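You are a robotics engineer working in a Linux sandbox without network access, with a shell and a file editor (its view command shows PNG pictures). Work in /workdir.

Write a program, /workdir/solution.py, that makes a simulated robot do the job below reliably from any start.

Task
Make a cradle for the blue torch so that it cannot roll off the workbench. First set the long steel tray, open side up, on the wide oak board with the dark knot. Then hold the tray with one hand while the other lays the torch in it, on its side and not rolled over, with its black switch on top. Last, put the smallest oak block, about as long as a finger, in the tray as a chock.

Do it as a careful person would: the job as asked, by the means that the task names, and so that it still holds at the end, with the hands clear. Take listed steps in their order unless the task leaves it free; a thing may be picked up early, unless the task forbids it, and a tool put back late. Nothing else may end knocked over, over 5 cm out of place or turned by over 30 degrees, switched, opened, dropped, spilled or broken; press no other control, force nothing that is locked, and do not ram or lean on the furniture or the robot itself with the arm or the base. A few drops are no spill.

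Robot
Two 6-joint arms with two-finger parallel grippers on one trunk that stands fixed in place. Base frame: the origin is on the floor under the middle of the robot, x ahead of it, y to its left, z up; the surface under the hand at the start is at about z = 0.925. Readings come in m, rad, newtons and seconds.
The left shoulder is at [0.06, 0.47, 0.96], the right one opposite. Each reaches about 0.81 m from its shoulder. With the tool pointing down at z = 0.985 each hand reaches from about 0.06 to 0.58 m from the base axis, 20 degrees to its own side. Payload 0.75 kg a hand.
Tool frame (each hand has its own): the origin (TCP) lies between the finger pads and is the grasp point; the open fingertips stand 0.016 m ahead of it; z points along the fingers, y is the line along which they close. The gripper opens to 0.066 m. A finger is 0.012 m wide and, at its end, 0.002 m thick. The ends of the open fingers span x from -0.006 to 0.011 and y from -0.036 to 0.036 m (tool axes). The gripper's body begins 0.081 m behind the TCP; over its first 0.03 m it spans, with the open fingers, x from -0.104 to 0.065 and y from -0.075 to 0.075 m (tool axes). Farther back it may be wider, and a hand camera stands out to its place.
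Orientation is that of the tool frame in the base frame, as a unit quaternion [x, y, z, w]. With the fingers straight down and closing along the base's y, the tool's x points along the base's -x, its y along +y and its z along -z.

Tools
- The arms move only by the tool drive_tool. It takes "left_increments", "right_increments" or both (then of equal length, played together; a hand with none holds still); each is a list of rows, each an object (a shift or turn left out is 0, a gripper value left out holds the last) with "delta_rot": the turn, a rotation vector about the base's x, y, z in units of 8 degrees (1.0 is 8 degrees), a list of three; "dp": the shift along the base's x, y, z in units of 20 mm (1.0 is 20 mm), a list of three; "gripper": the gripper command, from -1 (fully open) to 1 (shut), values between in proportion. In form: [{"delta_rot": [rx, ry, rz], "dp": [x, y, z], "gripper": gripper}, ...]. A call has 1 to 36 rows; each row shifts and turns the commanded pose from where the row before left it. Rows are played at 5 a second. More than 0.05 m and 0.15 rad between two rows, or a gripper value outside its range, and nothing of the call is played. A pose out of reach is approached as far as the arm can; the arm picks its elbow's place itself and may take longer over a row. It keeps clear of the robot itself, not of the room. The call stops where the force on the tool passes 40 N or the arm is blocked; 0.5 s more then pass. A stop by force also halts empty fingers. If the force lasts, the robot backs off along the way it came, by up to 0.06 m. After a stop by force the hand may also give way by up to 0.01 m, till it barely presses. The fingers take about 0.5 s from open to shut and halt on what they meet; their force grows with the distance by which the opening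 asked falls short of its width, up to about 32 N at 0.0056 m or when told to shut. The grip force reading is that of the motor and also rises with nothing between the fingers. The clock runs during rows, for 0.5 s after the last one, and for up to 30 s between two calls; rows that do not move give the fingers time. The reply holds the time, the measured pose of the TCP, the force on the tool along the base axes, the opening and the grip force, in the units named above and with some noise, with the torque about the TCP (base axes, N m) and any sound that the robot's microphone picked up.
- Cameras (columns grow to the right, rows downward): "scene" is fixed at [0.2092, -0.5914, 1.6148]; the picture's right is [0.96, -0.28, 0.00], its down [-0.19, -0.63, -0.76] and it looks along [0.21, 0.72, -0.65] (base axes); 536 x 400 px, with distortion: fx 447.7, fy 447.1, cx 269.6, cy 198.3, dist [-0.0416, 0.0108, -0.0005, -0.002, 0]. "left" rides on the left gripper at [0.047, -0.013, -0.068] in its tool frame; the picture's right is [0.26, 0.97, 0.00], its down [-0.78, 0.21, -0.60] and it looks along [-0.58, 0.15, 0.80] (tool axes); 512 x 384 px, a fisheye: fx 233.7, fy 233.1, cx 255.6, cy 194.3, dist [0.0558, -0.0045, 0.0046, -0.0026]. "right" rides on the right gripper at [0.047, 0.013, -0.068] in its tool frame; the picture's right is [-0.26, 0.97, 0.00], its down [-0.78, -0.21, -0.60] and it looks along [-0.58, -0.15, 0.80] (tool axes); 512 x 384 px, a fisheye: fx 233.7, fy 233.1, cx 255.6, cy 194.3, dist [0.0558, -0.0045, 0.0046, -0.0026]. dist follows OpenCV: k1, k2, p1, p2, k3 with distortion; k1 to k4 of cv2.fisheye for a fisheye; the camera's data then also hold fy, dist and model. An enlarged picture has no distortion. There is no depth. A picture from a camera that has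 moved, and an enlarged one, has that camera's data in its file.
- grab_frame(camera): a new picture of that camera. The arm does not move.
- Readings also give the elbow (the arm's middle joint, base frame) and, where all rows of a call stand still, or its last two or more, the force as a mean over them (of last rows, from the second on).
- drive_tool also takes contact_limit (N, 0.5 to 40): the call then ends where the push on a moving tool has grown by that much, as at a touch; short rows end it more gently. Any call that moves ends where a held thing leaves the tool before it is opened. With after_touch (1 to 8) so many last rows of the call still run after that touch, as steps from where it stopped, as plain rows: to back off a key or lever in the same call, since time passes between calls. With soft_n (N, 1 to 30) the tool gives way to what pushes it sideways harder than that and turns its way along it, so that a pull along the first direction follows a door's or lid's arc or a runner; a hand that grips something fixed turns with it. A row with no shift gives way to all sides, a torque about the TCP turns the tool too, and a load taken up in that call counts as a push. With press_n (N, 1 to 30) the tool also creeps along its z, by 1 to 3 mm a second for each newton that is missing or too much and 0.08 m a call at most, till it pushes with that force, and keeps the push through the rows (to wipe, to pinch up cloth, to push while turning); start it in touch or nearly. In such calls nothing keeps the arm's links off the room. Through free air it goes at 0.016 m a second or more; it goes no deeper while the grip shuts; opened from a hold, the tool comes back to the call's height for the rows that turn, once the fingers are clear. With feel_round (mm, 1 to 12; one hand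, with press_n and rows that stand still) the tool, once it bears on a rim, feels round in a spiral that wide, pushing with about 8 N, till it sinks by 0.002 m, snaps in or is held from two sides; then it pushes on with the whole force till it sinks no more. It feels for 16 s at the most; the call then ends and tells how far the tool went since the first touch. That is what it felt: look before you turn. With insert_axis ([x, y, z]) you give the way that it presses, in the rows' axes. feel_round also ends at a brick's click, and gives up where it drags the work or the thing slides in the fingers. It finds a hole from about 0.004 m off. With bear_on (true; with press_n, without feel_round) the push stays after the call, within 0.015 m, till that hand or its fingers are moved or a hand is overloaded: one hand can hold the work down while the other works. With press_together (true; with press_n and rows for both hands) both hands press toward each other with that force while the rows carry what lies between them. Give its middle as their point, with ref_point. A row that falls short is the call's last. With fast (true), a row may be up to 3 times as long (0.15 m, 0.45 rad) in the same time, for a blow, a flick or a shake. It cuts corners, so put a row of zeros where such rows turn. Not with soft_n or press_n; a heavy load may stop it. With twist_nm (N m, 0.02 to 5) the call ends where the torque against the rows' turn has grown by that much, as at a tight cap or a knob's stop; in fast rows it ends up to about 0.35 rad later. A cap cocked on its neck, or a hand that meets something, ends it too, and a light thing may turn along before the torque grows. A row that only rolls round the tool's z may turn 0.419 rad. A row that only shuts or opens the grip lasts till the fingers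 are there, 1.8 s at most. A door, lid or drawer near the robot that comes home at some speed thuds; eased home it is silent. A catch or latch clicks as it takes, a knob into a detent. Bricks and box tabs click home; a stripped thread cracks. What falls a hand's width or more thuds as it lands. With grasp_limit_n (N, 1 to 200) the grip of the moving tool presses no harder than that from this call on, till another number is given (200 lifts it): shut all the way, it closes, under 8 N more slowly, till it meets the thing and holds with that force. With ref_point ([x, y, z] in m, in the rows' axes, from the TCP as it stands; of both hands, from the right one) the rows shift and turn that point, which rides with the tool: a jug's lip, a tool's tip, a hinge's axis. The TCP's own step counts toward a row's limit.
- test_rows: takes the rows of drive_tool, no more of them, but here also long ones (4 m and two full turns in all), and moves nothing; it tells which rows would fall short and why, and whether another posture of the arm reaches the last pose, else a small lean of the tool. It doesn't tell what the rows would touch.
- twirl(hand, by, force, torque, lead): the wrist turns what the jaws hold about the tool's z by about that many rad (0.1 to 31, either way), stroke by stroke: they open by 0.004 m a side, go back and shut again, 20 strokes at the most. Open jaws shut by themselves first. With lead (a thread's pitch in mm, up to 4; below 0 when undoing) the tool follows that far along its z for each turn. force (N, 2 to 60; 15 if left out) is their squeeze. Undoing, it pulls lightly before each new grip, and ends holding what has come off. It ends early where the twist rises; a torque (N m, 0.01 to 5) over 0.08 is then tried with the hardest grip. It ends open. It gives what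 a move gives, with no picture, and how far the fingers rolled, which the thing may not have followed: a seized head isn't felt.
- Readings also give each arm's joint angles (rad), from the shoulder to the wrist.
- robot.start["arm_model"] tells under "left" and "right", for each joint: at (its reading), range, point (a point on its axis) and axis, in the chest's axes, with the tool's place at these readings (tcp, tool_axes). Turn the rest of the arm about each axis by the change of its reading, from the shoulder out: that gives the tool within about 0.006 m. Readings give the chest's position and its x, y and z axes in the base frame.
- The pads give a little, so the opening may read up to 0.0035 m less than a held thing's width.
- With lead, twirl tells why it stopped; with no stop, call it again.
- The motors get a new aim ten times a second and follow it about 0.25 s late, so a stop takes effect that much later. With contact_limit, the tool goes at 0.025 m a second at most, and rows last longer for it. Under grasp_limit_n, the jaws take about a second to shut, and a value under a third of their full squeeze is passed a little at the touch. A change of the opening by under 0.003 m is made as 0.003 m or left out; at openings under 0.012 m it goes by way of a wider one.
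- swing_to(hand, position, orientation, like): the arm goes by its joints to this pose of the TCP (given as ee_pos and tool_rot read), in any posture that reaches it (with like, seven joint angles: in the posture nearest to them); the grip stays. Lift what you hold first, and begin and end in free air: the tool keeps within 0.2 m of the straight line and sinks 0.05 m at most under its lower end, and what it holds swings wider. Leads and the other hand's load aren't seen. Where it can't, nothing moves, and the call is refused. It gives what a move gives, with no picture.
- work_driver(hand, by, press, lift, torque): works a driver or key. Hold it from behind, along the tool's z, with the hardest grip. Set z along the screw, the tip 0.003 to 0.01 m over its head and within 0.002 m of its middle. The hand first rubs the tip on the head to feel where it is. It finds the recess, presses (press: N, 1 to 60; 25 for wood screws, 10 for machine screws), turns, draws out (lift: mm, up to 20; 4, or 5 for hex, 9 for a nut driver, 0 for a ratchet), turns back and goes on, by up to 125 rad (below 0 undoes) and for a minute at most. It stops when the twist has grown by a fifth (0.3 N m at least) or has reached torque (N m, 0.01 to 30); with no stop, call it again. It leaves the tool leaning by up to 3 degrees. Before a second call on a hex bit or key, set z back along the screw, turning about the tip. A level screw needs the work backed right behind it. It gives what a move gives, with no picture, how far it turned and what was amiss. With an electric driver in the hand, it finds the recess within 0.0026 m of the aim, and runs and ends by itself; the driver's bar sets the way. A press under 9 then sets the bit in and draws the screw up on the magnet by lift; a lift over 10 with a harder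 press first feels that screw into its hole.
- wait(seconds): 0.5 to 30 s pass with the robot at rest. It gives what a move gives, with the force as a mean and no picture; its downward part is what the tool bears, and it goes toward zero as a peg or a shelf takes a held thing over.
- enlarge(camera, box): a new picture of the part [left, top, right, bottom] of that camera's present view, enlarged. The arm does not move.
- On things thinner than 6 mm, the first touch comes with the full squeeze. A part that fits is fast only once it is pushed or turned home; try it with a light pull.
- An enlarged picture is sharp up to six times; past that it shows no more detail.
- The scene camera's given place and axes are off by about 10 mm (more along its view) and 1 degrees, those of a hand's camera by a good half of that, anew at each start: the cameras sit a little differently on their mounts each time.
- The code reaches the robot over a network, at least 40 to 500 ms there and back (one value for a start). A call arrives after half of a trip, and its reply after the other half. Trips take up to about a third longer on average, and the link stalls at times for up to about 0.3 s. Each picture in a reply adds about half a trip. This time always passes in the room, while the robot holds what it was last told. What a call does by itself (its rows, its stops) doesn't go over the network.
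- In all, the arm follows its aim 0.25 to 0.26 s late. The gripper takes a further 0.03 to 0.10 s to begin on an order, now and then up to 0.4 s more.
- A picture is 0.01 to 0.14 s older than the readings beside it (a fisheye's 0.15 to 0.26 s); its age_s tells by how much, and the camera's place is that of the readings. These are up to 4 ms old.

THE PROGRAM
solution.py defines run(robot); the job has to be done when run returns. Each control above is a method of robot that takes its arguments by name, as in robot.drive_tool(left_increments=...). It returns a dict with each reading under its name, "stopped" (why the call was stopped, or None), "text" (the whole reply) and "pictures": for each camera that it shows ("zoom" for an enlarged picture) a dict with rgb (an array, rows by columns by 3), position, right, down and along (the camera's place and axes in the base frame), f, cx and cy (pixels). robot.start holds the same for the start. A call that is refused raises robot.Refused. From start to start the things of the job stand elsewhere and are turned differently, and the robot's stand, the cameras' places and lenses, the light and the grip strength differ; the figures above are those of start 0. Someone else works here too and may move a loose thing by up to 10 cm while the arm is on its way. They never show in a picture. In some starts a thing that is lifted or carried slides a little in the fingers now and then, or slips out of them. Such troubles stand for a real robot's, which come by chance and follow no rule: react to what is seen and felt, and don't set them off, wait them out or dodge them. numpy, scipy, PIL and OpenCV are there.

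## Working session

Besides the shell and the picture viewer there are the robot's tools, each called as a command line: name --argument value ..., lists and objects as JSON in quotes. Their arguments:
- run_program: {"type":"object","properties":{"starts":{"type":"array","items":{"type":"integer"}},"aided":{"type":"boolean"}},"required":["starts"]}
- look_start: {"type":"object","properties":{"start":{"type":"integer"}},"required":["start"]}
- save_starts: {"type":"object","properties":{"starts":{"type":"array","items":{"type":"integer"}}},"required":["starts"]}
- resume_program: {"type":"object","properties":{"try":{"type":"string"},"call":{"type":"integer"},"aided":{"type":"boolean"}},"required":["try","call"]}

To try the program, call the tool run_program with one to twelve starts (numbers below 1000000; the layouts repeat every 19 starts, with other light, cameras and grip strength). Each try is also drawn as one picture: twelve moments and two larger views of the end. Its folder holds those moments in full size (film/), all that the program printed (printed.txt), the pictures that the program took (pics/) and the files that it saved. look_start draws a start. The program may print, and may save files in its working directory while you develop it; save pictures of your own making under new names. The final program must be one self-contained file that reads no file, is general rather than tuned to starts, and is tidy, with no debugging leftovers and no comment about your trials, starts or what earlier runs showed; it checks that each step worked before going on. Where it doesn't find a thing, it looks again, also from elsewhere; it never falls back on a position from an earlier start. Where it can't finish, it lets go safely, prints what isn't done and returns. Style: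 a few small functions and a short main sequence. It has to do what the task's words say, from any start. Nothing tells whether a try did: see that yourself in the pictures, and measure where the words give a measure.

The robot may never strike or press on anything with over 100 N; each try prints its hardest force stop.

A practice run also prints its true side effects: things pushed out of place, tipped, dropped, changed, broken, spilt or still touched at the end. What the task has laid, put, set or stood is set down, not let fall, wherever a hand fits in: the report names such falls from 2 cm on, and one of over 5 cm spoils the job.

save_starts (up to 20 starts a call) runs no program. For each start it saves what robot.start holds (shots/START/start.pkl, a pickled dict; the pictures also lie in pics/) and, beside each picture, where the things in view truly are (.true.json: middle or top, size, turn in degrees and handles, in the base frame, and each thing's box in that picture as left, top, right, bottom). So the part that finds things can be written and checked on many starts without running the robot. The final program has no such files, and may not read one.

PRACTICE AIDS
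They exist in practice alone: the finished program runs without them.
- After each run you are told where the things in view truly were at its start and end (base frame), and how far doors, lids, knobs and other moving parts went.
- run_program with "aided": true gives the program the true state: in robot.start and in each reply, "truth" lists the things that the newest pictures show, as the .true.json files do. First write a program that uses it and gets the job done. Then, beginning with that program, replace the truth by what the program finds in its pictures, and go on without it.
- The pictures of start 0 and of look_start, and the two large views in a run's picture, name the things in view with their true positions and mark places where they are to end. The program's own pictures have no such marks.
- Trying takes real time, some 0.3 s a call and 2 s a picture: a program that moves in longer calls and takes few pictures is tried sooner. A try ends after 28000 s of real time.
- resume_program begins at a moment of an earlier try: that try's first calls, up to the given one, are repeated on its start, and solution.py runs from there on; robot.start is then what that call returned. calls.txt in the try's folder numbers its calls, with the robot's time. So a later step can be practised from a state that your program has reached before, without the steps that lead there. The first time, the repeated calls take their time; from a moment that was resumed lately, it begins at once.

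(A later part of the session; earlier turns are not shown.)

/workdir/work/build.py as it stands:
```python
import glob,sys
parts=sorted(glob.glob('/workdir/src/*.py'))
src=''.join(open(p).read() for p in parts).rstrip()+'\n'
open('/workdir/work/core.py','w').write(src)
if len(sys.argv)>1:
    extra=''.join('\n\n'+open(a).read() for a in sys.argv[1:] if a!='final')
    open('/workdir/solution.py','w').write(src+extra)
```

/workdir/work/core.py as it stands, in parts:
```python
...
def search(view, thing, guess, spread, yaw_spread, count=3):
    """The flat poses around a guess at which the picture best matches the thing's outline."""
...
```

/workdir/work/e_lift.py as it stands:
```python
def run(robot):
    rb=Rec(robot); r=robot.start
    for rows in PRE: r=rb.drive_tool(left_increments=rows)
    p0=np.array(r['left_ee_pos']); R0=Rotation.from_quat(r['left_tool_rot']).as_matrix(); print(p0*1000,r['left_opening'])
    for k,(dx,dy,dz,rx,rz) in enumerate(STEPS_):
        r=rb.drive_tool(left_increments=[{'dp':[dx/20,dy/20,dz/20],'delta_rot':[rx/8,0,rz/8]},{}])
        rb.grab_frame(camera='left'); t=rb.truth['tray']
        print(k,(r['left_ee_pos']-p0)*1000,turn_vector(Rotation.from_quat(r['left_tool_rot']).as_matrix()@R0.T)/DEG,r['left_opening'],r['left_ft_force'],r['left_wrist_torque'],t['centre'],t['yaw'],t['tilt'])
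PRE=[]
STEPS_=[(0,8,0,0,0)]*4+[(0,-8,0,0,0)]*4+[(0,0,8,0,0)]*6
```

```bash
cd /workdir && python3 work/build.py work/dbg.py work/e_lift.py && sed -n 15,30p runs/019_start67/calls.txt | cut -c1-200; sed -n 15,30p runs/019_start71/calls.txt | cut -c1-200; head -30 runs/019_start67/trace.txt; head -30 runs/019_start71/trace.txt
```

```text
15 45.5 s drive_tool
16 47.3 s drive_tool
17 47.6 s grab_frame
18 50.6 s drive_tool
19 51.0 s grab_frame
20 53.7 s drive_tool
21 55.4 s drive_tool
22 57.0 s drive_tool
23 58.7 s drive_tool
24 61.3 s drive_tool
25 62.8 s drive_tool
26 67.1 s drive_tool
27 68.6 s drive_tool
28 70.2 s drive_tool
29 72.7 s drive_tool
30 74.2 s drive_tool
15 40.2 s drive_tool
16 41.5 s drive_tool
17 41.6 s grab_frame
18 44.2 s drive_tool
19 44.2 s grab_frame
20 46.6 s drive_tool
21 48.0 s drive_tool
22 49.2 s drive_tool
23 50.5 s drive_tool
24 52.5 s drive_tool
25 53.9 s drive_tool
26 57.9 s drive_tool
27 58.0 s grab_frame
28 59.8 s drive_tool
29 61.2 s drive_tool
30 62.8 s drive_tool
[3] l find board (0.502,0.053,z0.925 y78 r0 p-0) m0.73 s0.82 st0.9 T(0.506,0.058,z0.925 y75 t0)
[5] l find board (0.493,0.045,z0.925 y75 r0 p-0) m0.78 s0.83 st0.1 T(0.506,0.058,z0.925 y75 t0)
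[5] l bearings [-3.8  1.9  2.6] rise 3 mount [-2. -0.  0.]
[7] l find tray (0.511,0.237,z0.925 y-0 r0 p-0) m0.83 s0.83 st0.9 T(0.521,0.248,z0.925 y0 t0)
[10] r find board (0.504,0.065,z0.925 y74 r0 p-0) m0.91 s0.91 st1.0 T(0.506,0.058,z0.925 y75 t0)
[12] r find board (0.502,0.067,z0.925 y75 r0 p-0) m0.82 s0.89 st0.0 T(0.506,0.058,z0.925 y75 t0)
[12] r bearings [3.1 0.  0.1] rise 5 mount [2.  0.  3.8]
[13] l find tray (0.512,0.237,z0.925 y-0 r0 p-0) m0.83 s0.83 st0.2 T(0.521,0.248,z0.925 y0 t0)
[14] r find board (0.502,0.067,z0.925 y75 r0 p-0) m0.83 s0.89 st0.0 T(0.506,0.058,z0.925 y75 t0)
[14] plan tray x0 hd-0 p15 r-20 (0.490,0.034,z0.963 y50 r0 p-0) off [ -3.2 -11.6]
[17] l find tray (0.508,0.237,z0.925 y-1 r0 p-0) m0.47 s0.85 st0.2 T(0.521,0.248,z0.925 y0 t0)
[19] l find tray (0.507,0.237,z0.925 y-0 r0 p-0) m0.43 s0.91 st0.3 T(0.521,0.248,z0.925 y0 t0)
[22] l down [ 1.  -0.2 -0.1]mm [-0.2 -0.1  0. ]deg push 6 open 0.0281
[23] l clasp tray 0.0026 rel [ 0.9 60.7 23.5] x1 hd0 p15 r-20
   STOP 24 stopped in row 6 (left hand): the held thing left the tool; the commanded pose is now the measured one
[24] TROUBLE play the tray slipped out of the fingers
Trying again: the tray slipped out of the fingers.
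[32] HOLD 0 of 0
[34] l find tray (0.510,0.238,z0.925 y0 r0 p-0) m0.80 s0.80 st0.3 T(0.520,0.249,z0.925 y0 t0)
[36] r find board (0.502,0.067,z0.925 y75 r0 p-0) m0.85 s0.88 st0.1 T(0.506,0.058,z0.925 y75 t0)
[36] plan tray x0 hd-0 p15 r-20 (0.491,0.034,z0.963 y50 r0 p-0) off [ -3.2 -11.6]
[40] l find tray (0.507,0.238,z0.925 y-0 r0 p-0) m0.47 s0.86 st0.2 T(0.520,0.249,z0.925 y0 t0)
[42] l find tray (0.505,0.238,z0.925 y-0 r0 p-0) m0.41 s0.88 st0.1 T(0.520,0.249,z0.925 y0 t0)
[45] l down [-0.7 -1.8 -0.4]mm [-0.1 -0.1 -0.5]deg push 7 open 0.0281
[46] l clasp tray 0.0030 rel [-0.5 60.7 22.7] x-1 hd-1 p15 r-20
   STOP 47 stopped in row 6 (left hand): the held thing left the tool; the commanded pose is now the measured one
[47] TROUBLE play the tray slipped out of the fingers
Trying again: the tray slipped out of the fingers.
[55] HOLD 0 of 0
[57] l find tray (0.510,0.237,z0.925 y0 r0 p-0) m0.81 s0.81 st0.2 T(0.519,0.248,z0.925 y0 t0)
[3] l find board (0.454,0.050,z0.925 y-15 r0 p-0) m0.90 s0.90 st0.5 T(0.457,0.048,z0.925 y-16 t0)
[5] l find board (0.456,0.052,z0.925 y-15 r0 p-0) m0.88 s0.88 st0.0 T(0.457,0.048,z0.925 y-16 t0)
[5] l bearings [ 0.6  1.9 -0.6] rise 3 mount [-0.1  1.1  3.1]
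[7] l find tray (0.515,0.254,z0.925 y1 r0 p-0) m0.97 s0.97 st0.6 T(0.521,0.248,z0.925 y0 t0)
[10] r find board (0.467,0.040,z0.925 y-19 r0 p-0) m0.90 s0.99 st0.6 T(0.457,0.048,z0.925 y-16 t0)
[11] r find board (0.456,0.050,z0.925 y-15 r0 p-0) m0.90 s0.99 st0.0 T(0.457,0.048,z0.925 y-16 t0)
[11] r bearings [-0.   0.  -4.4] rise 4 mount [-1.1  1.2 -3.2]
[13] l find tray (0.516,0.253,z0.925 y1 r0 p-0) m0.96 s0.96 st0.1 T(0.521,0.248,z0.925 y0 t0)
[14] r find board (0.456,0.050,z0.925 y-15 r0 p-0) m0.90 s0.99 st0.0 T(0.457,0.048,z0.925 y-16 t0)
[14] plan tray x0 hd-0 p15 r-20 (0.456,0.052,z0.963 y40 r0 p-0) off [0. 0.]
[17] l find tray (0.514,0.252,z0.925 y0 r0 p-0) m0.60 s1.00 st0.1 T(0.521,0.248,z0.925 y0 t0)
[19] l find tray (0.513,0.252,z0.925 y1 r0 p-0) m0.51 s1.00 st0.1 T(0.521,0.248,z0.925 y0 t0)
[22] l down [0.1 1.5 0.5]mm [-0.  -0.   0.3]deg push 7 open 0.0279
[23] l clasp tray 0.0025 rel [-0.3 60.1 23.8] x-0 hd-0 p15 r-20
[27] r aslant tray (0.463,0.056,z0.989 y41 r-2 p-2) guess (0.452,0.054,z0.992 y40 r2 p-0) m0.72 s0.79 st0.9 T(0.462,0.052,z0.981 y40 t3)
[27] still board True
[30] l down [ 0.6 -0.9  0.2]mm [-0.2 -0.1  0.1]deg push 9 open 0.0028
[34] r find tray (0.456,0.047,z0.963 y40 r0 p-0) m0.94 s0.94 st0.4 T(0.456,0.045,z0.963 y39 t0)
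[34] still board True
[34] HOLD 1 of 1
[36] r find torch (0.407,-0.166,z0.925 y48 r0 p-0) m1.00 s1.00 st0.8 T(0.407,-0.169,z0.925 y46 t0)
[36] roll -1
[36] plan torch c0.5 x0 x3 hd0 p35 r12 hold x50 hd-0 p-10 r-20
[40] r find torch (0.413,-0.166,z0.925 y47 r0 p-0) m0.65 s1.00 st0.6 T(0.407,-0.169,z0.925 y46 t0)
[42] r find torch (0.413,-0.166,z0.925 y47 r0 p-0) m0.71 s0.99 st0.5 T(0.407,-0.169,z0.925 y46 t0)
[45] r down [-0.5 -0.1  0.7]mm [ 0.1 -0.1  0.3]deg push 9 open 0.0477
[46] r clasp torch 0.0282 rel [ 2.4 -1.6 27. ] x2 hd0 p35 r11
[49] l find tray (0.453,0.052,z0.963 y39 r0 p-0) m0.53 s0.99 st0.9 T(0.456,0.045,z0.963 y39 t0)
[52] l find tray (0.455,0.051,z0.963 y39 r0 p-0) m0.45 s1.00 st0.0 T(0.456,0.045,z0.963 y39 t0)
[57] l down [-0.2 -0.5 -0.3]mm [ 0.  -0.1 -0.2]deg push 7 open 0.0276
```

resume_program --try "019_start67" --call 23 --aided true

```text
start 67: the program ran to its end; ended at 85 s after 28 calls; force stops 0; side effects: magnet tray is still touched; picture: runs/030_start67/film.png
truly, at the start (base frame, m): magnetic parts tray middle [0.521, 0.248, 0.937], turned -90.0 degrees; thick oak sample middle [0.506, 0.058, 0.944], turned -15.0 degrees; torch middle [0.363, -0.261, 0.947], turned 45.0 degrees; magnet tray top [0.521, 0.248, 0.929], turned -90.0 degrees; oak scrap middle [0.593, -0.268, 0.935], turned 138.0 degrees; box of wood screws middle [0.465, 0.576, 0.951], turned -90.0 degrees; orbital sander middle [0.586, 0.491, 0.995], turned 50.0 degrees; long oak offcut middle [0.592, 0.733, 0.944], turned -104.0 degrees
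truly, at the end (base frame, m): magnetic parts tray middle [0.519, 0.249, 0.956], turned -90.0 degrees; thick oak sample middle [0.506, 0.058, 0.944], turned -15.0 degrees; torch middle [0.363, -0.261, 0.947], turned 45.0 degrees; magnet tray top [0.519, 0.249, 0.948], turned -90.0 degrees; oak scrap middle [0.593, -0.268, 0.935], turned 138.0 degrees; orbital sander middle [0.586, 0.491, 0.995], turned 50.0 degrees; box of wood screws middle [0.465, 0.576, 0.951], turned -90.0 degrees; wood router middle [0.744, 0.164, 1.039], turned -70.0 degrees; coiled cable middle [0.81, -0.039, 0.932], turned -60.0 degrees; safety goggles middle [0.875, 0.553, 0.962], turned -120.0 degrees; wide router bit middle [0.946, 0.271, 0.934], turned -90.0 degrees; long oak offcut middle [0.592, 0.733, 0.944], turned -104.0 degrees; narrow router bit middle [0.956, 0.34, 0.931], turned -90.0 degrees
[515.2 306.5 948.9] 0.0026
0 [-0.2  0.3 -0.2] [-0.5  0.  -0.5] 0.003 [11.5, -6.7, 8.2] [0.3, 0.55, -0.08] [0.521, 0.248, 0.937] -90.0 0
1 [-0.5  1.1 -0.5] [-1.3 -0.  -0.8] 0.003 [20.6, -13.6, 9.7] [0.18, 0.6, -0.11] [0.521, 0.248, 0.937] -90.0 0
2 [-1.4  2.2 -0.6] [-1.8 -0.1 -1.2] 0.003 [17.9, -18.3, 7.0] [0.05, 0.09, 0.06] [0.521, 0.249, 0.937] -90.0 0
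3 [-2.6  5.9 -0.9] [-2.1  0.1 -1.4] 0.0033 [15.9, -20.3, 6.0] [0.06, -0.28, 0.2] [0.52, 0.253, 0.937] -90.0 0
4 [-2.8  7.8 -1.2] [-1.9  0.3 -0.8] 0.003 [11.4, -11.3, 5.4] [-0.27, 0.49, -0.02] [0.519, 0.255, 0.937] -90.0 0
5 [-2.6  7.5 -0.9] [-1.2  0.3 -0.3] 0.003 [1.1, -3.7, 3.5] [-0.16, 0.3, -0.01] [0.519, 0.255, 0.937] -90.0 0
6 [-2.3  7.1 -0.4] [-0.3  0.2 -0.2] 0.003 [-11.1, 3.2, 2.9] [0.02, 0.08, 0.02] [0.519, 0.255, 0.937] -90.0 0
7 [-2.   6.6 -0.1] [0.2 0.  0.1] 0.0026 [-15.3, 8.8, 3.8] [0.06, -0.14, 0.07] [0.519, 0.255, 0.937] -90.0 0
8 [-2.1  6.5  0.1] [0.6 0.4 0. ] 0.0026 [-14.3, 7.0, -6.6] [0.02, -0.63, 0.14] [0.519, 0.255, 0.937] -90.0 0
9 [-2.2  6.5  0.4] [ 0.9  1.2 -0.2] 0.0026 [-11.0, 4.2, -14.5] [0.03, -0.73, 0.14] [0.519, 0.255, 0.937] -90.0 0
10 [-4.   4.2  4.3] [ 0.9  2.  -0.3] 0.0026 [-6.6, 1.3, -9.4] [0.26, -0.47, 0.01] [0.519, 0.251, 0.94] -90.0 0
11 [-3.3  2.8 10.6] [ 0.8  2.4 -0.3] 0.0026 [-4.0, 0.7, -10.4] [0.04, -0.39, 0.09] [0.519, 0.25, 0.946] -90.0 1
12 [-3.8  2.5 15.1] [ 0.8  2.9 -0.3] 0.0026 [-1.1, 0.5, -12.5] [0.04, -0.42, 0.12] [0.518, 0.249, 0.95] -90.0 1
13 [-3.   2.2 20.9] [ 0.9  3.1 -0.3] 0.0026 [0.2, -0.3, -12.9] [0.03, -0.43, 0.11] [0.519, 0.249, 0.956] -90.0 1
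```

```bash
cd /workdir && grep -h " down " runs/019_*/trace.txt | awk '{print}' | python3 -c "
import sys,re
for l in sys.stdin:
    m=re.search(r'down \[(.*?)\]mm.*push (-?\d+) open (\S+)',l)
    g=[float(x) for x in m.group(1).split()]
    if abs(g[2])>1.5 or int(m.group(2))>10 or max(abs(g[0]),abs(g[1]))>3: print(l.strip())
"; cat work/seq.py; cd work; python3 seq.py 019_start69 70 80; sed -n 25,80p ../runs/019_start69/trace.txt
```

```text
[71] r down [-3.7 -2.3  4.6]mm [-1.2  1.3  0.2]deg push -2 open 0.0280
[102] r down [-1.9 -1.1  5.1]mm [ 0.   0.3 -0. ]deg push -4 open 0.0288
[68] l down [-0.7 -0.8 -2.8]mm [ 0.   0.5 -0.2]deg push 0 open 0.0278
[91] l down [-0.4 -0.3 -1.6]mm [ 0.2  0.4 -0.1]deg push 2 open 0.0281
[160] l down [ 0.6  0.6 -2.6]mm [0.1 0.2 0.2]deg push 3 open 0.0278
[230] l down [ 1.3 -0.3 -1.6]mm [-0.1 -0.   0.3]deg push 7 open 0.0278
[261] l down [-1.1  0.6  2.7]mm [0.5 0.1 0.2]deg push -9 open 0.0026
[317] r down [-1.1 -0.1 10.8]mm [-0.2  1.4 -0. ]deg push -7 open 0.0481
[343] r down [-1.4 -0.8 11.3]mm [-0.   1.3  0.2]deg push -8 open 0.0477
[369] r down [-2.2 -0.6  9.1]mm [-0.2  0.9  0.2]deg push -6 open 0.0481
[73] r down [-1.3  1.3  2.5]mm [ 0.7 -0.2  0.4]deg push -2 open 0.0278
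[93] r down [-1.4 -0.1 -3. ]mm [-0.2  0.5 -0.2]deg push -0 open 0.0480
[110] r down [0.1 0.6 1.8]mm [-0.2  0.2  0.3]deg push 2 open 0.0288
[139] r down [-0.9 -0.4  6. ]mm [0.  0.2 0.4]deg push -2 open 0.0288
[35] l down [ 0.8 -0.7  4.6]mm [0.6 0.3 0.5]deg push -3 open 0.0024
[77] l down [ 1.   1.4 -6.5]mm [0.4 0.1 0.4]deg push 9 open 0.0279
[117] l down [-0.7  0.5 -4.5]mm [0.3 0.3 0.3]deg push 6 open 0.0275
[159] l down [-0.  -0.4 -6.6]mm [ 0.1 -0.2 -0.3]deg push 0 open 0.0279
[212] r down [ 0.4 -1.6  2.5]mm [ 0.2 -0.7  0.3]deg push -5 open 0.0279
[245] r down [-0.1 -0.6  5.6]mm [-0.3 -0.2 -0.1]deg push -7 open 0.0289
[53] l down [0.8 0.7 2.4]mm [-0.  -0.2  0.3]deg push -7 open 0.0026
[92] r down [-2.4 -3.7  4.9]mm [-0.6  1.2 -0.2]deg push 0 open 0.0271
[123] r down [-1.3 -1.6  3.3]mm [-0.6  0.3 -0.4]deg push -6 open 0.0290
[69] r down [-1.   0.1  2.1]mm [-0.4 -0.3  0.3]deg push -8 open 0.0279
[100] r down [-1.7  0.8  7.8]mm [-0.4  0.7  0.2]deg push -2 open 0.0291
[124] r down [-1.4 -1.8  5.5]mm [-0.5  0.   0.1]deg push -6 open 0.0291
[34] l down [0.4 0.4 6.2]mm [ 0.  -0.1  0.2]deg push -11 open 0.0026
[103] r down [-0.3 -0.2  7.1]mm [-0.3 -0.   0.1]deg push -0 open 0.0299
[128] r down [-1.3 -1.3  9.3]mm [-0.3  0.2  0.1]deg push -7 open 0.0289
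[73] l down [-1.   1.4 -1.6]mm [ 0.1 -0.2 -0. ]deg push 2 open 0.0281
[85] r down [-3.5 -1.3  3.2]mm [ 0.1 -0.1  0.3]deg push -8 open 0.0273
[122] r down [-0.4 -1.3  8.4]mm [-0.5  0.7 -0. ]deg push -6 open 0.0290
[39] l down [-1.4 -0.   1.9]mm [ 0.2  0.3 -0.6]deg push -8 open 0.0024
[57] r down [-0.1 -1.1 -2.3]mm [-0.2  0.1  0. ]deg push 0 open 0.0480
[32] l down [0.3 1.4 3. ]mm [0.2 0.1 0.3]deg push -6 open 0.0024
[102] r down [ 0.1 -2.1  8.1]mm [-1.2  0.4  0. ]deg push -2 open 0.0289
[30] l down [ 0.8 -0.4  4.1]mm [0.4 0.2 0.1]deg push 4 open 0.0025
[46] r down [-1.   0.3 -1.8]mm [ 0.1 -0.1  0.1]deg push 7 open 0.0480
[57] l down [-1.3  1.4 -1.9]mm [-0.6 -0.4  0.1]deg push 5 open 0.0275
[97] l down [ 0.2  0.5 -1.8]mm [ 0.2 -0.2 -0.4]deg push 7 open 0.0277
[156] r down [ 0.1 -0.9  6.7]mm [-0.3  0.2  0.1]deg push -5 open 0.0289
[34] l down [-0.5  1.1  5. ]mm [-0.  -0.  -0.1]deg push -8 open 0.0026
[59] l down [-0.5 -0.1 -1.7]mm [ 0.2  0.2 -0.3]deg push -3 open 0.0275
[104] r down [-1.2 -0.6  5.7]mm [ 0.   0.3 -0.3]deg push -4 open 0.0288
[131] r down [-1.8 -0.8  2.3]mm [-0.2 -0.1 -0. ]deg push -5 open 0.0288
"""seq.py run a b: commanded against read position for drive calls a..b"""
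from ev import *
log,E=load(sys.argv[1]); a,b=int(sys.argv[2]),int(sys.argv[3])
rd=lambda r,s:frame(r[s+'_ee_pos'],Rotation.from_quat(r[s+'_tool_rot']).as_matrix())
aim={s:rd(log[0][2],s) for s in('left','right')}; last=dict(aim)
for i,(n,k,r) in enumerate(log):
    if n!='drive_tool':
        if a<=i<=b: print(i,n,k)
        continue
    s='left' if 'left_increments' in k else 'right'; old=aim[s].copy(); g=None
    for row in k[s+'_increments']:
        aim[s]=frame(aim[s][:3,3]+np.array(row.get('dp',[0,0,0]))*.02,turn(*np.array(row.get('delta_rot',[0,0,0]))*8*DEG)@aim[s][:3,:3]); g=row.get('gripper',g)
    now=rd(r,s)
    if a<=i<=b: print(i,s[0],f"t{r['clock']:.1f} rows {len(k[s+'_increments'])} cmd {(aim[s]-old)[:3,3]*1000} went {(now-last[s])[:3,3]*1000} aim-read {gap(aim[s],now)} F {np.array(r[s+'_ft_force'])} z {now[2,3]:.3f} op {r[s+'_opening']:.4f}",'' if g is None else f'g{g:.2f}',r['stopped'] or '',[l for l in r['text'].split('\n') if 'out of reach' in l or 'sound' in l or 'heard' in l] or '')
    last[s]=now
    if r['stopped'] or 'out of reach' in r['text']: aim[s]=now
70 l t146.6 rows 18 cmd [ 206.1 -261.9  -32.9] went [ 203.9 -254.6  -36.3] aim-read [-0.9 -3.1  5.6]mm [-1.5 -0.4 -0.3]deg F [-19.6  22.  -12.6] z 1.097 op 0.0660   
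71 l t148.1 rows 3 cmd [0. 0. 0.] went [ 0.  -0.6  1.3] aim-read [-0.9 -2.5  4.3]mm [-1.3 -0.4 -0.3]deg F [-19.   23.  -12.4] z 1.098 op 0.0279 g0.15  
72 grab_frame {'camera': 'left'}
73 l t151.3 rows 8 cmd [ 21.8 -19.6 -53.6] went [ 19.8 -23.1 -50.2] aim-read [1.1 1.  0.9]mm [-1.   0.  -0.3]deg F [ 1.3 -2.7  6.7] z 1.048 op 0.0279   
74 grab_frame {'camera': 'left'}
75 l t154.0 rows 6 cmd [ 14.3 -10.3 -46.3] went [ 14.1 -10.  -48.5] aim-read [1.3 0.7 3.1]mm [-1.1 -0.3 -0.3]deg F [-7.4  6.5  1.1] z 1.000 op 0.0279   
76 l t155.4 rows 3 cmd [ 0.1 -0.6 -8.7] went [  1.4  -1.9 -10.7] aim-read [0.  2.  5.1]mm [-1.  -0.3 -0. ]deg F [  9.1 -10.3   7.4] z 0.989 op 0.0279   
77 l t156.7 rows 3 cmd [-1.3  1.2 -5.1] went [ -0.3   2.5 -11.4] aim-read [-0.9  0.7 11.5]mm [-1.4 -0.3 -0.3]deg F [ 19.6 -21.9   9.4] z 0.978 op 0.0279   
78 l t162.9 rows 3 cmd [0. 0. 0.] went [-0.5 -1.2  3.1] aim-read [-0.4  1.9  8.4]mm [-1.  -0.4 -0.2]deg F [ 1.4 -2.1  3.2] z 0.981 op 0.0105 g1.00  
79 r t164.2 rows 3 cmd [-2.8 -3.1 37.8] went [-3.3 -1.1 27.5] aim-read [ 4.5  0.1 10.8]mm [ 0.7 -1.9 -0.4]deg F [  0.3   0.8 -12.6] z 0.975 op 0.0282   
80 r t165.6 rows 3 cmd [ 4.2 -0.  -9.8] went [ 6.5 -0.3 -3.5] aim-read [2.2 0.4 4.5]mm [ 0.1 -1.4 -0.2]deg F [10.   8.7  0.7] z 0.971 op 0.0282   
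[45] r find torch NO T(0.374,-0.264,z0.925 y24 t0)
Trying again: the torch is not where it was.
[57] r find tray (0.492,-0.019,z0.963 y10 r0 p-0) m0.83 s0.95 st0.5 T(0.505,-0.032,z0.963 y10 t0)
[57] still board True
[57] HOLD 1 of 1
[59] r find torch (0.368,-0.256,z0.925 y26 r0 p-0) m1.00 s1.00 st1.0 T(0.374,-0.264,z0.925 y24 t0)
[59] roll -3
[59] plan torch c1.6 x-12 x-16 hd0 p25 r12 hold x50 hd-0 p30 r-20
[62] r find torch (0.369,-0.254,z0.925 y26 r0 p-0) m0.79 s1.00 st0.3 T(0.374,-0.264,z0.925 y24 t0)
[64] r find torch (0.369,-0.254,z0.925 y26 r0 p-0) m0.82 s0.99 st0.6 T(0.374,-0.264,z0.925 y24 t0)
[68] r down [-1.7 -0.9 -0.4]mm [-0.3  0.4  0.3]deg push -6 open 0.0479
[69] r clasp torch 0.0282 rel [-18.3  -1.3  26.6] x-18 hd-0 p24 r9
[72] l find tray (0.511,-0.041,z0.963 y10 r0 p-0) m0.44 s0.96 st0.2 T(0.505,-0.032,z0.963 y10 t0)
[74] l find tray (0.510,-0.041,z0.963 y10 r0 p-0) m0.42 s0.87 st0.2 T(0.505,-0.032,z0.963 y10 t0)
[77] l down [ 1.   1.4 -6.5]mm [0.4 0.1 0.4]deg push 9 open 0.0279
[78] TROUBLE clasp the left hand missed the tray
Trying again: the left hand missed the tray.
[83] r down [-0.  -0.1  0. ]mm [ 0.3 -0.1 -0.2]deg push 6 open 0.0282
[97] r find tray (0.492,-0.017,z0.963 y11 r0 p-0) m0.85 s0.95 st0.3 T(0.504,-0.030,z0.963 y10 t0)
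[97] still board True
[97] HOLD 1 of 1
[99] r find torch (0.369,-0.256,z0.925 y26 r0 p-0) m1.00 s1.00 st0.9 T(0.374,-0.265,z0.925 y25 t0)
[99] roll -4
[99] plan torch c1.1 x-8 x-5 hd0 p35 r12 hold x50 hd-0 p30 r-20
[102] r find torch (0.370,-0.255,z0.925 y26 r0 p-0) m0.66 s1.00 st0.3 T(0.374,-0.265,z0.925 y25 t0)
[105] r find torch (0.371,-0.254,z0.925 y26 r0 p-0) m0.76 s0.99 st0.6 T(0.374,-0.265,z0.925 y25 t0)
[108] r down [ 0.2  0.6 -0.1]mm [-0.2  0.1  0. ]deg push 8 open 0.0479
[109] r clasp torch 0.0286 rel [-4.4 -0.2 26.7] x-4 hd-0 p35 r8
[112] l find tray (0.510,-0.039,z0.963 y11 r0 p-0) m0.43 s0.97 st0.4 T(0.504,-0.030,z0.963 y10 t0)
[114] l find tray (0.509,-0.039,z0.963 y10 r0 p-0) m0.39 s0.83 st0.3 T(0.504,-0.030,z0.963 y10 t0)
[117] l down [-0.7  0.5 -4.5]mm [0.3 0.3 0.3]deg push 6 open 0.0275
[118] TROUBLE clasp the left hand missed the tray
Trying again: the left hand missed the tray.
[123] r down [-0.1 -0.3  0.1]mm [ 0.  -0.1 -0. ]deg push 6 open 0.0286
[137] r find tray (0.494,-0.015,z0.963 y11 r0 p-0) m0.83 s0.93 st0.3 T(0.506,-0.028,z0.963 y10 t0)
[137] still board True
[137] HOLD 1 of 1
[139] r find torch (0.369,-0.256,z0.925 y26 r0 p-0) m1.00 s1.00 st0.9 T(0.374,-0.265,z0.925 y25 t0)
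[139] roll -2
[139] plan torch c1.0 x-8 x-5 hd0 p35 r12 hold x50 hd-0 p30 r-20
[142] r find torch (0.370,-0.255,z0.925 y26 r0 p-0) m0.67 s1.00 st0.2 T(0.374,-0.265,z0.925 y25 t0)
[145] r find torch (0.372,-0.254,z0.925 y26 r0 p-0) m0.78 s1.00 st0.6 T(0.374,-0.265,z0.925 y25 t0)
[149] r down [0.2 0.5 0.3]mm [ 0.2 -0.  -0. ]deg push 8 open 0.0479
[150] r clasp torch 0.0282 rel [-4.8 -0.8 26.8] x-5 hd-0 p35 r10
[153] l find tray (0.511,-0.036,z0.963 y9 r0 p-0) m0.39 s0.89 st0.2 T(0.506,-0.028,z0.963 y10 t0)
[155] l find tray (0.511,-0.037,z0.963 y10 r0 p-0) m0.41 s0.87 st0.2 T(0.506,-0.028,z0.963 y10 t0)
[159] l down [-0.  -0.4 -6.6]mm [ 0.1 -0.2 -0.3]deg push 0 open 0.0279
[160] TROUBLE clasp the left hand missed the tray
Trying again: the left hand missed the tray.
[165] r down [0.  1.1 0.6]mm [ 0.2 -0.1  0.3]deg push 6 open 0.0282
[179] r find tray (0.494,-0.014,z0.963 y11 r0 p-0) m0.81 s0.93 st0.4 T(0.505,-0.028,z0.963 y10 t0)
[179] still board True
[179] HOLD 1 of 1
[181] r find torch (0.370,-0.255,z0.925 y26 r0 p-0) m1.00 s1.00 st1.0 T(0.374,-0.265,z0.925 y25 t0)
[181] roll -3
[181] plan torch c1.0 x-8 x-5 hd0 p35 r12 hold x50 hd-0 p30 r-20
```

```bash
cd /workdir/work; grep -n " down " ../runs/019_start7[0-4]/trace.txt | cut -c1-130; for a in "019_start72 96 101" "019_start72 120 125" "019_start73 124 129" "019_start73 30 35" "019_start67 311 318"; do echo $a; python3 seq.py $a | cut -c1-190; done
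```

```text
../runs/019_start70/trace.txt:13:[21] l down [ 0.3  1.5 -0.5]mm [ 0.3 -0.2  0.3]deg push 2 open 0.0281
../runs/019_start70/trace.txt:24:[44] l down [-0.5  1.  -0.1]mm [0.3 0.1 0.3]deg push 7 open 0.0281
../runs/019_start70/trace.txt:28:[53] l down [0.8 0.7 2.4]mm [-0.  -0.2  0.3]deg push -7 open 0.0026
../runs/019_start70/trace.txt:37:[67] r down [-0.1  1.   0.2]mm [-0.   0.1  0.3]deg push 6 open 0.0479
../runs/019_start70/trace.txt:41:[79] l down [-0.6 -0.6  0.7]mm [-0.3  0.1 -0.2]deg push 7 open 0.0277
../runs/019_start70/trace.txt:44:[92] r down [-2.4 -3.7  4.9]mm [-0.6  1.2 -0.2]deg push 0 open 0.0271
../runs/019_start70/trace.txt:54:[111] r down [-0.3 -0.2 -0.5]mm [-0.3  0.1  0.1]deg push 6 open 0.0482
../runs/019_start70/trace.txt:58:[123] r down [-1.3 -1.6  3.3]mm [-0.6  0.3 -0.4]deg push -6 open 0.0290
../runs/019_start71/trace.txt:13:[22] l down [0.1 1.5 0.5]mm [-0.  -0.   0.3]deg push 7 open 0.0279
../runs/019_start71/trace.txt:17:[30] l down [ 0.6 -0.9  0.2]mm [-0.2 -0.1  0.1]deg push 9 open 0.0028
../runs/019_start71/trace.txt:26:[45] r down [-0.5 -0.1  0.7]mm [ 0.1 -0.1  0.3]deg push 9 open 0.0477
../runs/019_start71/trace.txt:30:[57] l down [-0.2 -0.5 -0.3]mm [ 0.  -0.1 -0.2]deg push 7 open 0.0276
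../runs/019_start71/trace.txt:33:[69] r down [-1.   0.1  2.1]mm [-0.4 -0.3  0.3]deg push -8 open 0.0279
../runs/019_start71/trace.txt:45:[89] r down [ 0.5 -0.5  0.2]mm [-0.  -0.1 -0.3]deg push 5 open 0.0480
../runs/019_start71/trace.txt:48:[100] r down [-1.7  0.8  7.8]mm [-0.4  0.7  0.2]deg push -2 open 0.0291
../runs/019_start71/trace.txt:53:[112] r down [-0.5 -0.3  0. ]mm [-0.2 -0.  -0.1]deg push 7 open 0.0480
../runs/019_start71/trace.txt:57:[124] r down [-1.4 -1.8  5.5]mm [-0.5  0.   0.1]deg push -6 open 0.0291
../runs/019_start72/trace.txt:13:[21] l down [0.2 0.3 0.8]mm [ 0. -0.  0.]deg push 7 open 0.0281
../runs/019_start72/trace.txt:17:[34] l down [0.4 0.4 6.2]mm [ 0.  -0.1  0.2]deg push -11 open 0.0026
../runs/019_start72/trace.txt:26:[51] r down [-1.2  0.1 -0.6]mm [-0.   0.7  0.3]deg push -4 open 0.0481
../runs/019_start72/trace.txt:30:[62] l down [ 0.6  1.1 -1.1]mm [ 0.2 -0.2 -0.2]deg push 4 open 0.0275
../runs/019_start72/trace.txt:33:[71] r down [0.3 1.3 0.5]mm [ 0.2 -0.3  0.1]deg push 8 open 0.0281
../runs/019_start72/trace.txt:45:[91] r down [-1.4 -1.9  0.6]mm [-0.5  0.5 -0.3]deg push -4 open 0.0479
../runs/019_start72/trace.txt:48:[103] r down [-0.3 -0.2  7.1]mm [-0.3 -0.   0.1]deg push -0 open 0.0299
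../runs/019_start72/trace.txt:53:[116] r down [ 0.2  0.2 -1. ]mm [ 0.2 -0.1  0.2]deg push 6 open 0.0490
../runs/019_start72/trace.txt:57:[128] r down [-1.3 -1.3  9.3]mm [-0.3  0.2  0.1]deg push -7 open 0.0289
../runs/019_start73/trace.txt:13:[22] l down [-0.9  0.5 -0. ]mm [-0.  -0.   0.2]deg push 7 open 0.0281
../runs/019_start73/trace.txt:17:[28] l down [ 1.8 -2.9  0.9]mm [0.5 0.1 0.5]deg push 8 open 0.0026
../runs/019_start73/trace.txt:35:[61] r down [-0.   0.  -0.5]mm [-0.1  0.1  0.1]deg push 8 open 0.0481
../runs/019_start73/trace.txt:39:[73] l down [-1.   1.4 -1.6]mm [ 0.1 -0.2 -0. ]deg push 2 open 0.0281
../runs/019_start73/trace.txt:42:[85] r down [-3.5 -1.3  3.2]mm [ 0.1 -0.1  0.3]deg push -8 open 0.0273
../runs/019_start73/trace.txt:52:[110] r down [ 0.4 -0.1  0. ]mm [ 0.4 -0.   0. ]deg push 1 open 0.0484
../runs/019_start73/trace.txt:56:[122] r down [-0.4 -1.3  8.4]mm [-0.5  0.7 -0. ]deg push -6 open 0.0290
../runs/019_start74/trace.txt:13:[21] l down [ 0.1 -0.1 -0.2]mm [0.1 0.3 0.2]deg push 6 open 0.0280
../runs/019_start74/trace.txt:17:[39] l down [-1.4 -0.   1.9]mm [ 0.2  0.3 -0.6]deg push -8 open 0.0024
../runs/019_start74/trace.txt:26:[57] r down [-0.1 -1.1 -2.3]mm [-0.2  0.1  0. ]deg push 0 open 0.0480
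../runs/019_start74/trace.txt:30:[69] l down [-0.4 -0.2 -0.4]mm [ 0.   0.2 -0.1]deg push 8 open 0.0274
../runs/019_start74/trace.txt:33:[79] r down [-0.1  1.   0.5]mm [ 0.2 -0.2  0.2]deg push 1 open 0.0286
../runs/019_start74/trace.txt:43:[100] r down [ 1.1 -0.7 -0.1]mm [ 0.   0.1 -0.2]deg push 6 open 0.0477
../runs/019_start74/trace.txt:47:[111] r down [-0.1  1.   0. ]mm [-0.2 -0.3 -0.5]deg push 9 open 0.0288
019_start72 96 101
96 grab_frame {'camera': 'right'}
97 r t187.1 rows 4 cmd [  0.2   0.  -25.3] went [ -1.   -2.2 -15.1] aim-read [1.5 2.3 6.5]mm [-0.5 -1.1 -0.3]deg F [9.7 2.6 3.9] z 0.977 op 0.0301   
98 r t188.4 rows 3 cmd [  1.3   2.2 -10.2] went [ 1.1  1.9 -2.3] aim-read [ 1.8  2.6 -1.5]mm [-0.7  0.  -0.3]deg F [3.2 1.  7.1] z 0.975 op 0.0301   
99 r t189.5 rows 2 cmd [ 0.3  0.3 -8. ] went [-0.3  0.2 -8.8] aim-read [ 2.3  2.7 -0.6]mm [-0.9  0.1 -0.1]deg F [-2.6 -1.7  2.5] z 0.966 op 0.0301   
100 r t191.0 rows 4 cmd [  0.6   0.1 -10.1] went [ 0.5  1.2 -9.2] aim-read [ 2.4  1.5 -1.6]mm [-0.8 -0.2 -0.3]deg F [2.2 1.2 6.7] z 0.957 op 0.0301   
101 r t192.2 rows 3 cmd [ 0.1 -1.1 -7.9] went [ 3.   0.3 -0.8] aim-read [-0.5  0.1 -8.7]mm [-1.3  0.5  0.1]deg F [ 5.   0.9 12.6] z 0.956 op 0.0299   
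019_start72 120 125
120 r t229.9 rows 12 cmd [60.5 51.3 -3.8] went [56.  49.1  7.3] aim-read [4.2 1.6 3. ]mm [-0.2 -0.8 -0.4]deg F [-15.5 -18.5 -10. ] z 1.038 op 0.0291   
121 r t231.2 rows 3 cmd [  4.5   2.3 -11.2] went [  5.7   1.3 -12. ] aim-read [3.1 2.6 3.8]mm [-0.3 -0.4 -0.3]deg F [-15.6 -18.8  -9.3] z 1.026 op 0.0291   
122 grab_frame {'camera': 'right'}
123 r t233.6 rows 4 cmd [ -1.2   1.  -23.2] went [ -0.5   1.2 -19.9] aim-read [2.4 2.4 0.5]mm [-0.5 -0.3 -0.3]deg F [4.3 4.4 6.7] z 1.006 op 0.0291   
124 r t235.1 rows 4 cmd [ -0.7  -0.2 -14.3] went [  0.1   0.1 -14.9] aim-read [1.6 2.1 1.2]mm [-0.6 -0.2 -0.4]deg F [-5.6 -7.1 -0.7] z 0.992 op 0.0291   
125 r t236.3 rows 3 cmd [-0.7 -0.4 -6.4] went [-0.1  0.  -4.1] aim-read [ 1.   1.7 -1.1]mm [-0.6 -0.1 -0.4]deg F [3.2 3.7 8.1] z 0.988 op 0.0291   
019_start73 124 129
124 r t299.7 rows 8 cmd [-1.6 -3.  67.7] went [-1.3 -1.6 62.8] aim-read [1.1 1.8 2.6]mm [-0.1 -1.  -0.5]deg F [-12.5 -13.2  -9.2] z 1.061 op 0.0368   
125 r t302.2 rows 7 cmd [-29.1 -75.7  71.6] went [-23.8 -69.9  66.8] aim-read [-4.2 -4.   7.3]mm [ 0.6 -1.7 -0.5]deg F [12.2 13.6  7.6] z 1.127 op 0.0368   
126 grab_frame {'camera': 'right'}
127 r t309.4 rows 3 cmd [0. 0. 0.] went [-0.8 -1.7 -1.1] aim-read [-3.4 -2.3  8.4]mm [ 0.4 -1.9 -1. ]deg F [ 9.6 10.4  6.3] z 1.126 op 0.0528 g-0.60  
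128 r t312.7 rows 11 cmd [ -54.2 -186.3    7.3] went [ -52.  -187.4   16.6] aim-read [-5.7 -1.2 -0.8]mm [-0.7 -1.2 -0.4]deg F [12.4  7.6  8.3] z 1.143 op 0.0528   
129 r t314.5 rows 3 cmd [0. 0. 0.] went [-1.5 -1.   0.1] aim-read [-4.2 -0.2 -0.9]mm [-0.5 -1.7 -0.3]deg F [6.4 4.8 1.1] z 1.143 op 0.0658 g-1.00  
019_start73 30 35
30 l t83.0 rows 7 cmd [-6.1  3.6 52.2] went [-5.8  7.3 65. ] aim-read [0.9 0.1 4.9]mm [-1.2 -0.8 -0.7]deg F [-15.6  26.  -13. ] z 1.057 op 0.0275   
31 grab_frame {'camera': 'right'}
32 r t88.7 rows 10 cmd [ -58.8 -157.9    5.9] went [ -57.9 -159.6   15.9] aim-read [-2.5 -1.8 -1.1]mm [-0.3 -1.1 -0.2]deg F [ 9.8 10.3  8. ] z 1.130 op 0.0661   
33 grab_frame {'camera': 'right'}
34 r t96.6 rows 7 cmd [ 88.2  21.  -62.7] went [ 82.8  17.3 -55.7] aim-read [ 2.8  1.9 -8.1]mm [-0.7  0.1 -0.7]deg F [1.  1.5 7.4] z 1.074 op 0.0661   
35 r t98.3 rows 3 cmd [  3.    1.4 -16.2] went [  4.4   0.1 -15.3] aim-read [ 1.4  3.1 -9. ]mm [-0.8 -0.  -0.3]deg F [ 1.3 -1.1  6.8] z 1.059 op 0.0661   
019_start67 311 318
311 grab_frame {'camera': 'right'}
312 r t694.0 rows 8 cmd [ -6.9   7.4 -63.8] went [ -5.5   6.7 -60.5] aim-read [-1.9  1.5 -5.7]mm [-0.6  0.5  0.6]deg F [1.  0.3 6.2] z 1.005 op 0.0481   
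313 grab_frame {'camera': 'right'}
314 r t696.9 rows 6 cmd [ -2.1   1.6 -44.7] went [ -2.3   1.1 -44.9] aim-read [-1.6  2.  -5.5]mm [-0.4  0.7  0.5]deg F [ 2.  -0.6  6.8] z 0.960 op 0.0481   
315 r t698.6 rows 4 cmd [ -0.3   0.3 -10.5] went [ -0.9   0.6 -11.2] aim-read [-1.   1.7 -4.8]mm [-0.1  0.6  0.1]deg F [ 1.6 -0.3  6.7] z 0.949 op 0.0481   
316 r t700.1 rows 3 cmd [ 0.5 -0.3 -6.2] went [ 0.7 -0.4 -1.8] aim-read [-1.2  1.7 -9.2]mm [-0.4  0.3  0.4]deg F [ 6.1  0.6 17.5] z 0.947 op 0.0466   
317 r t701.6 rows 3 cmd [ 0.   0.  19.2] went [-1.4  0.   6.3] aim-read [0.2 1.7 3.7]mm [ 0.1 -0.8  0.2]deg F [-4.7 -2.1 -6.8] z 0.954 op 0.0481   
318 r t703.3 rows 3 cmd [0. 0. 0.] went [ 0.4 -0.2  0.4] aim-read [-0.2  1.9  3.3]mm [ 0.5 -0.5  0.2]deg F [-4.8 -3.6 -0.6] z 0.954 op 0.0281 g1.00  
```

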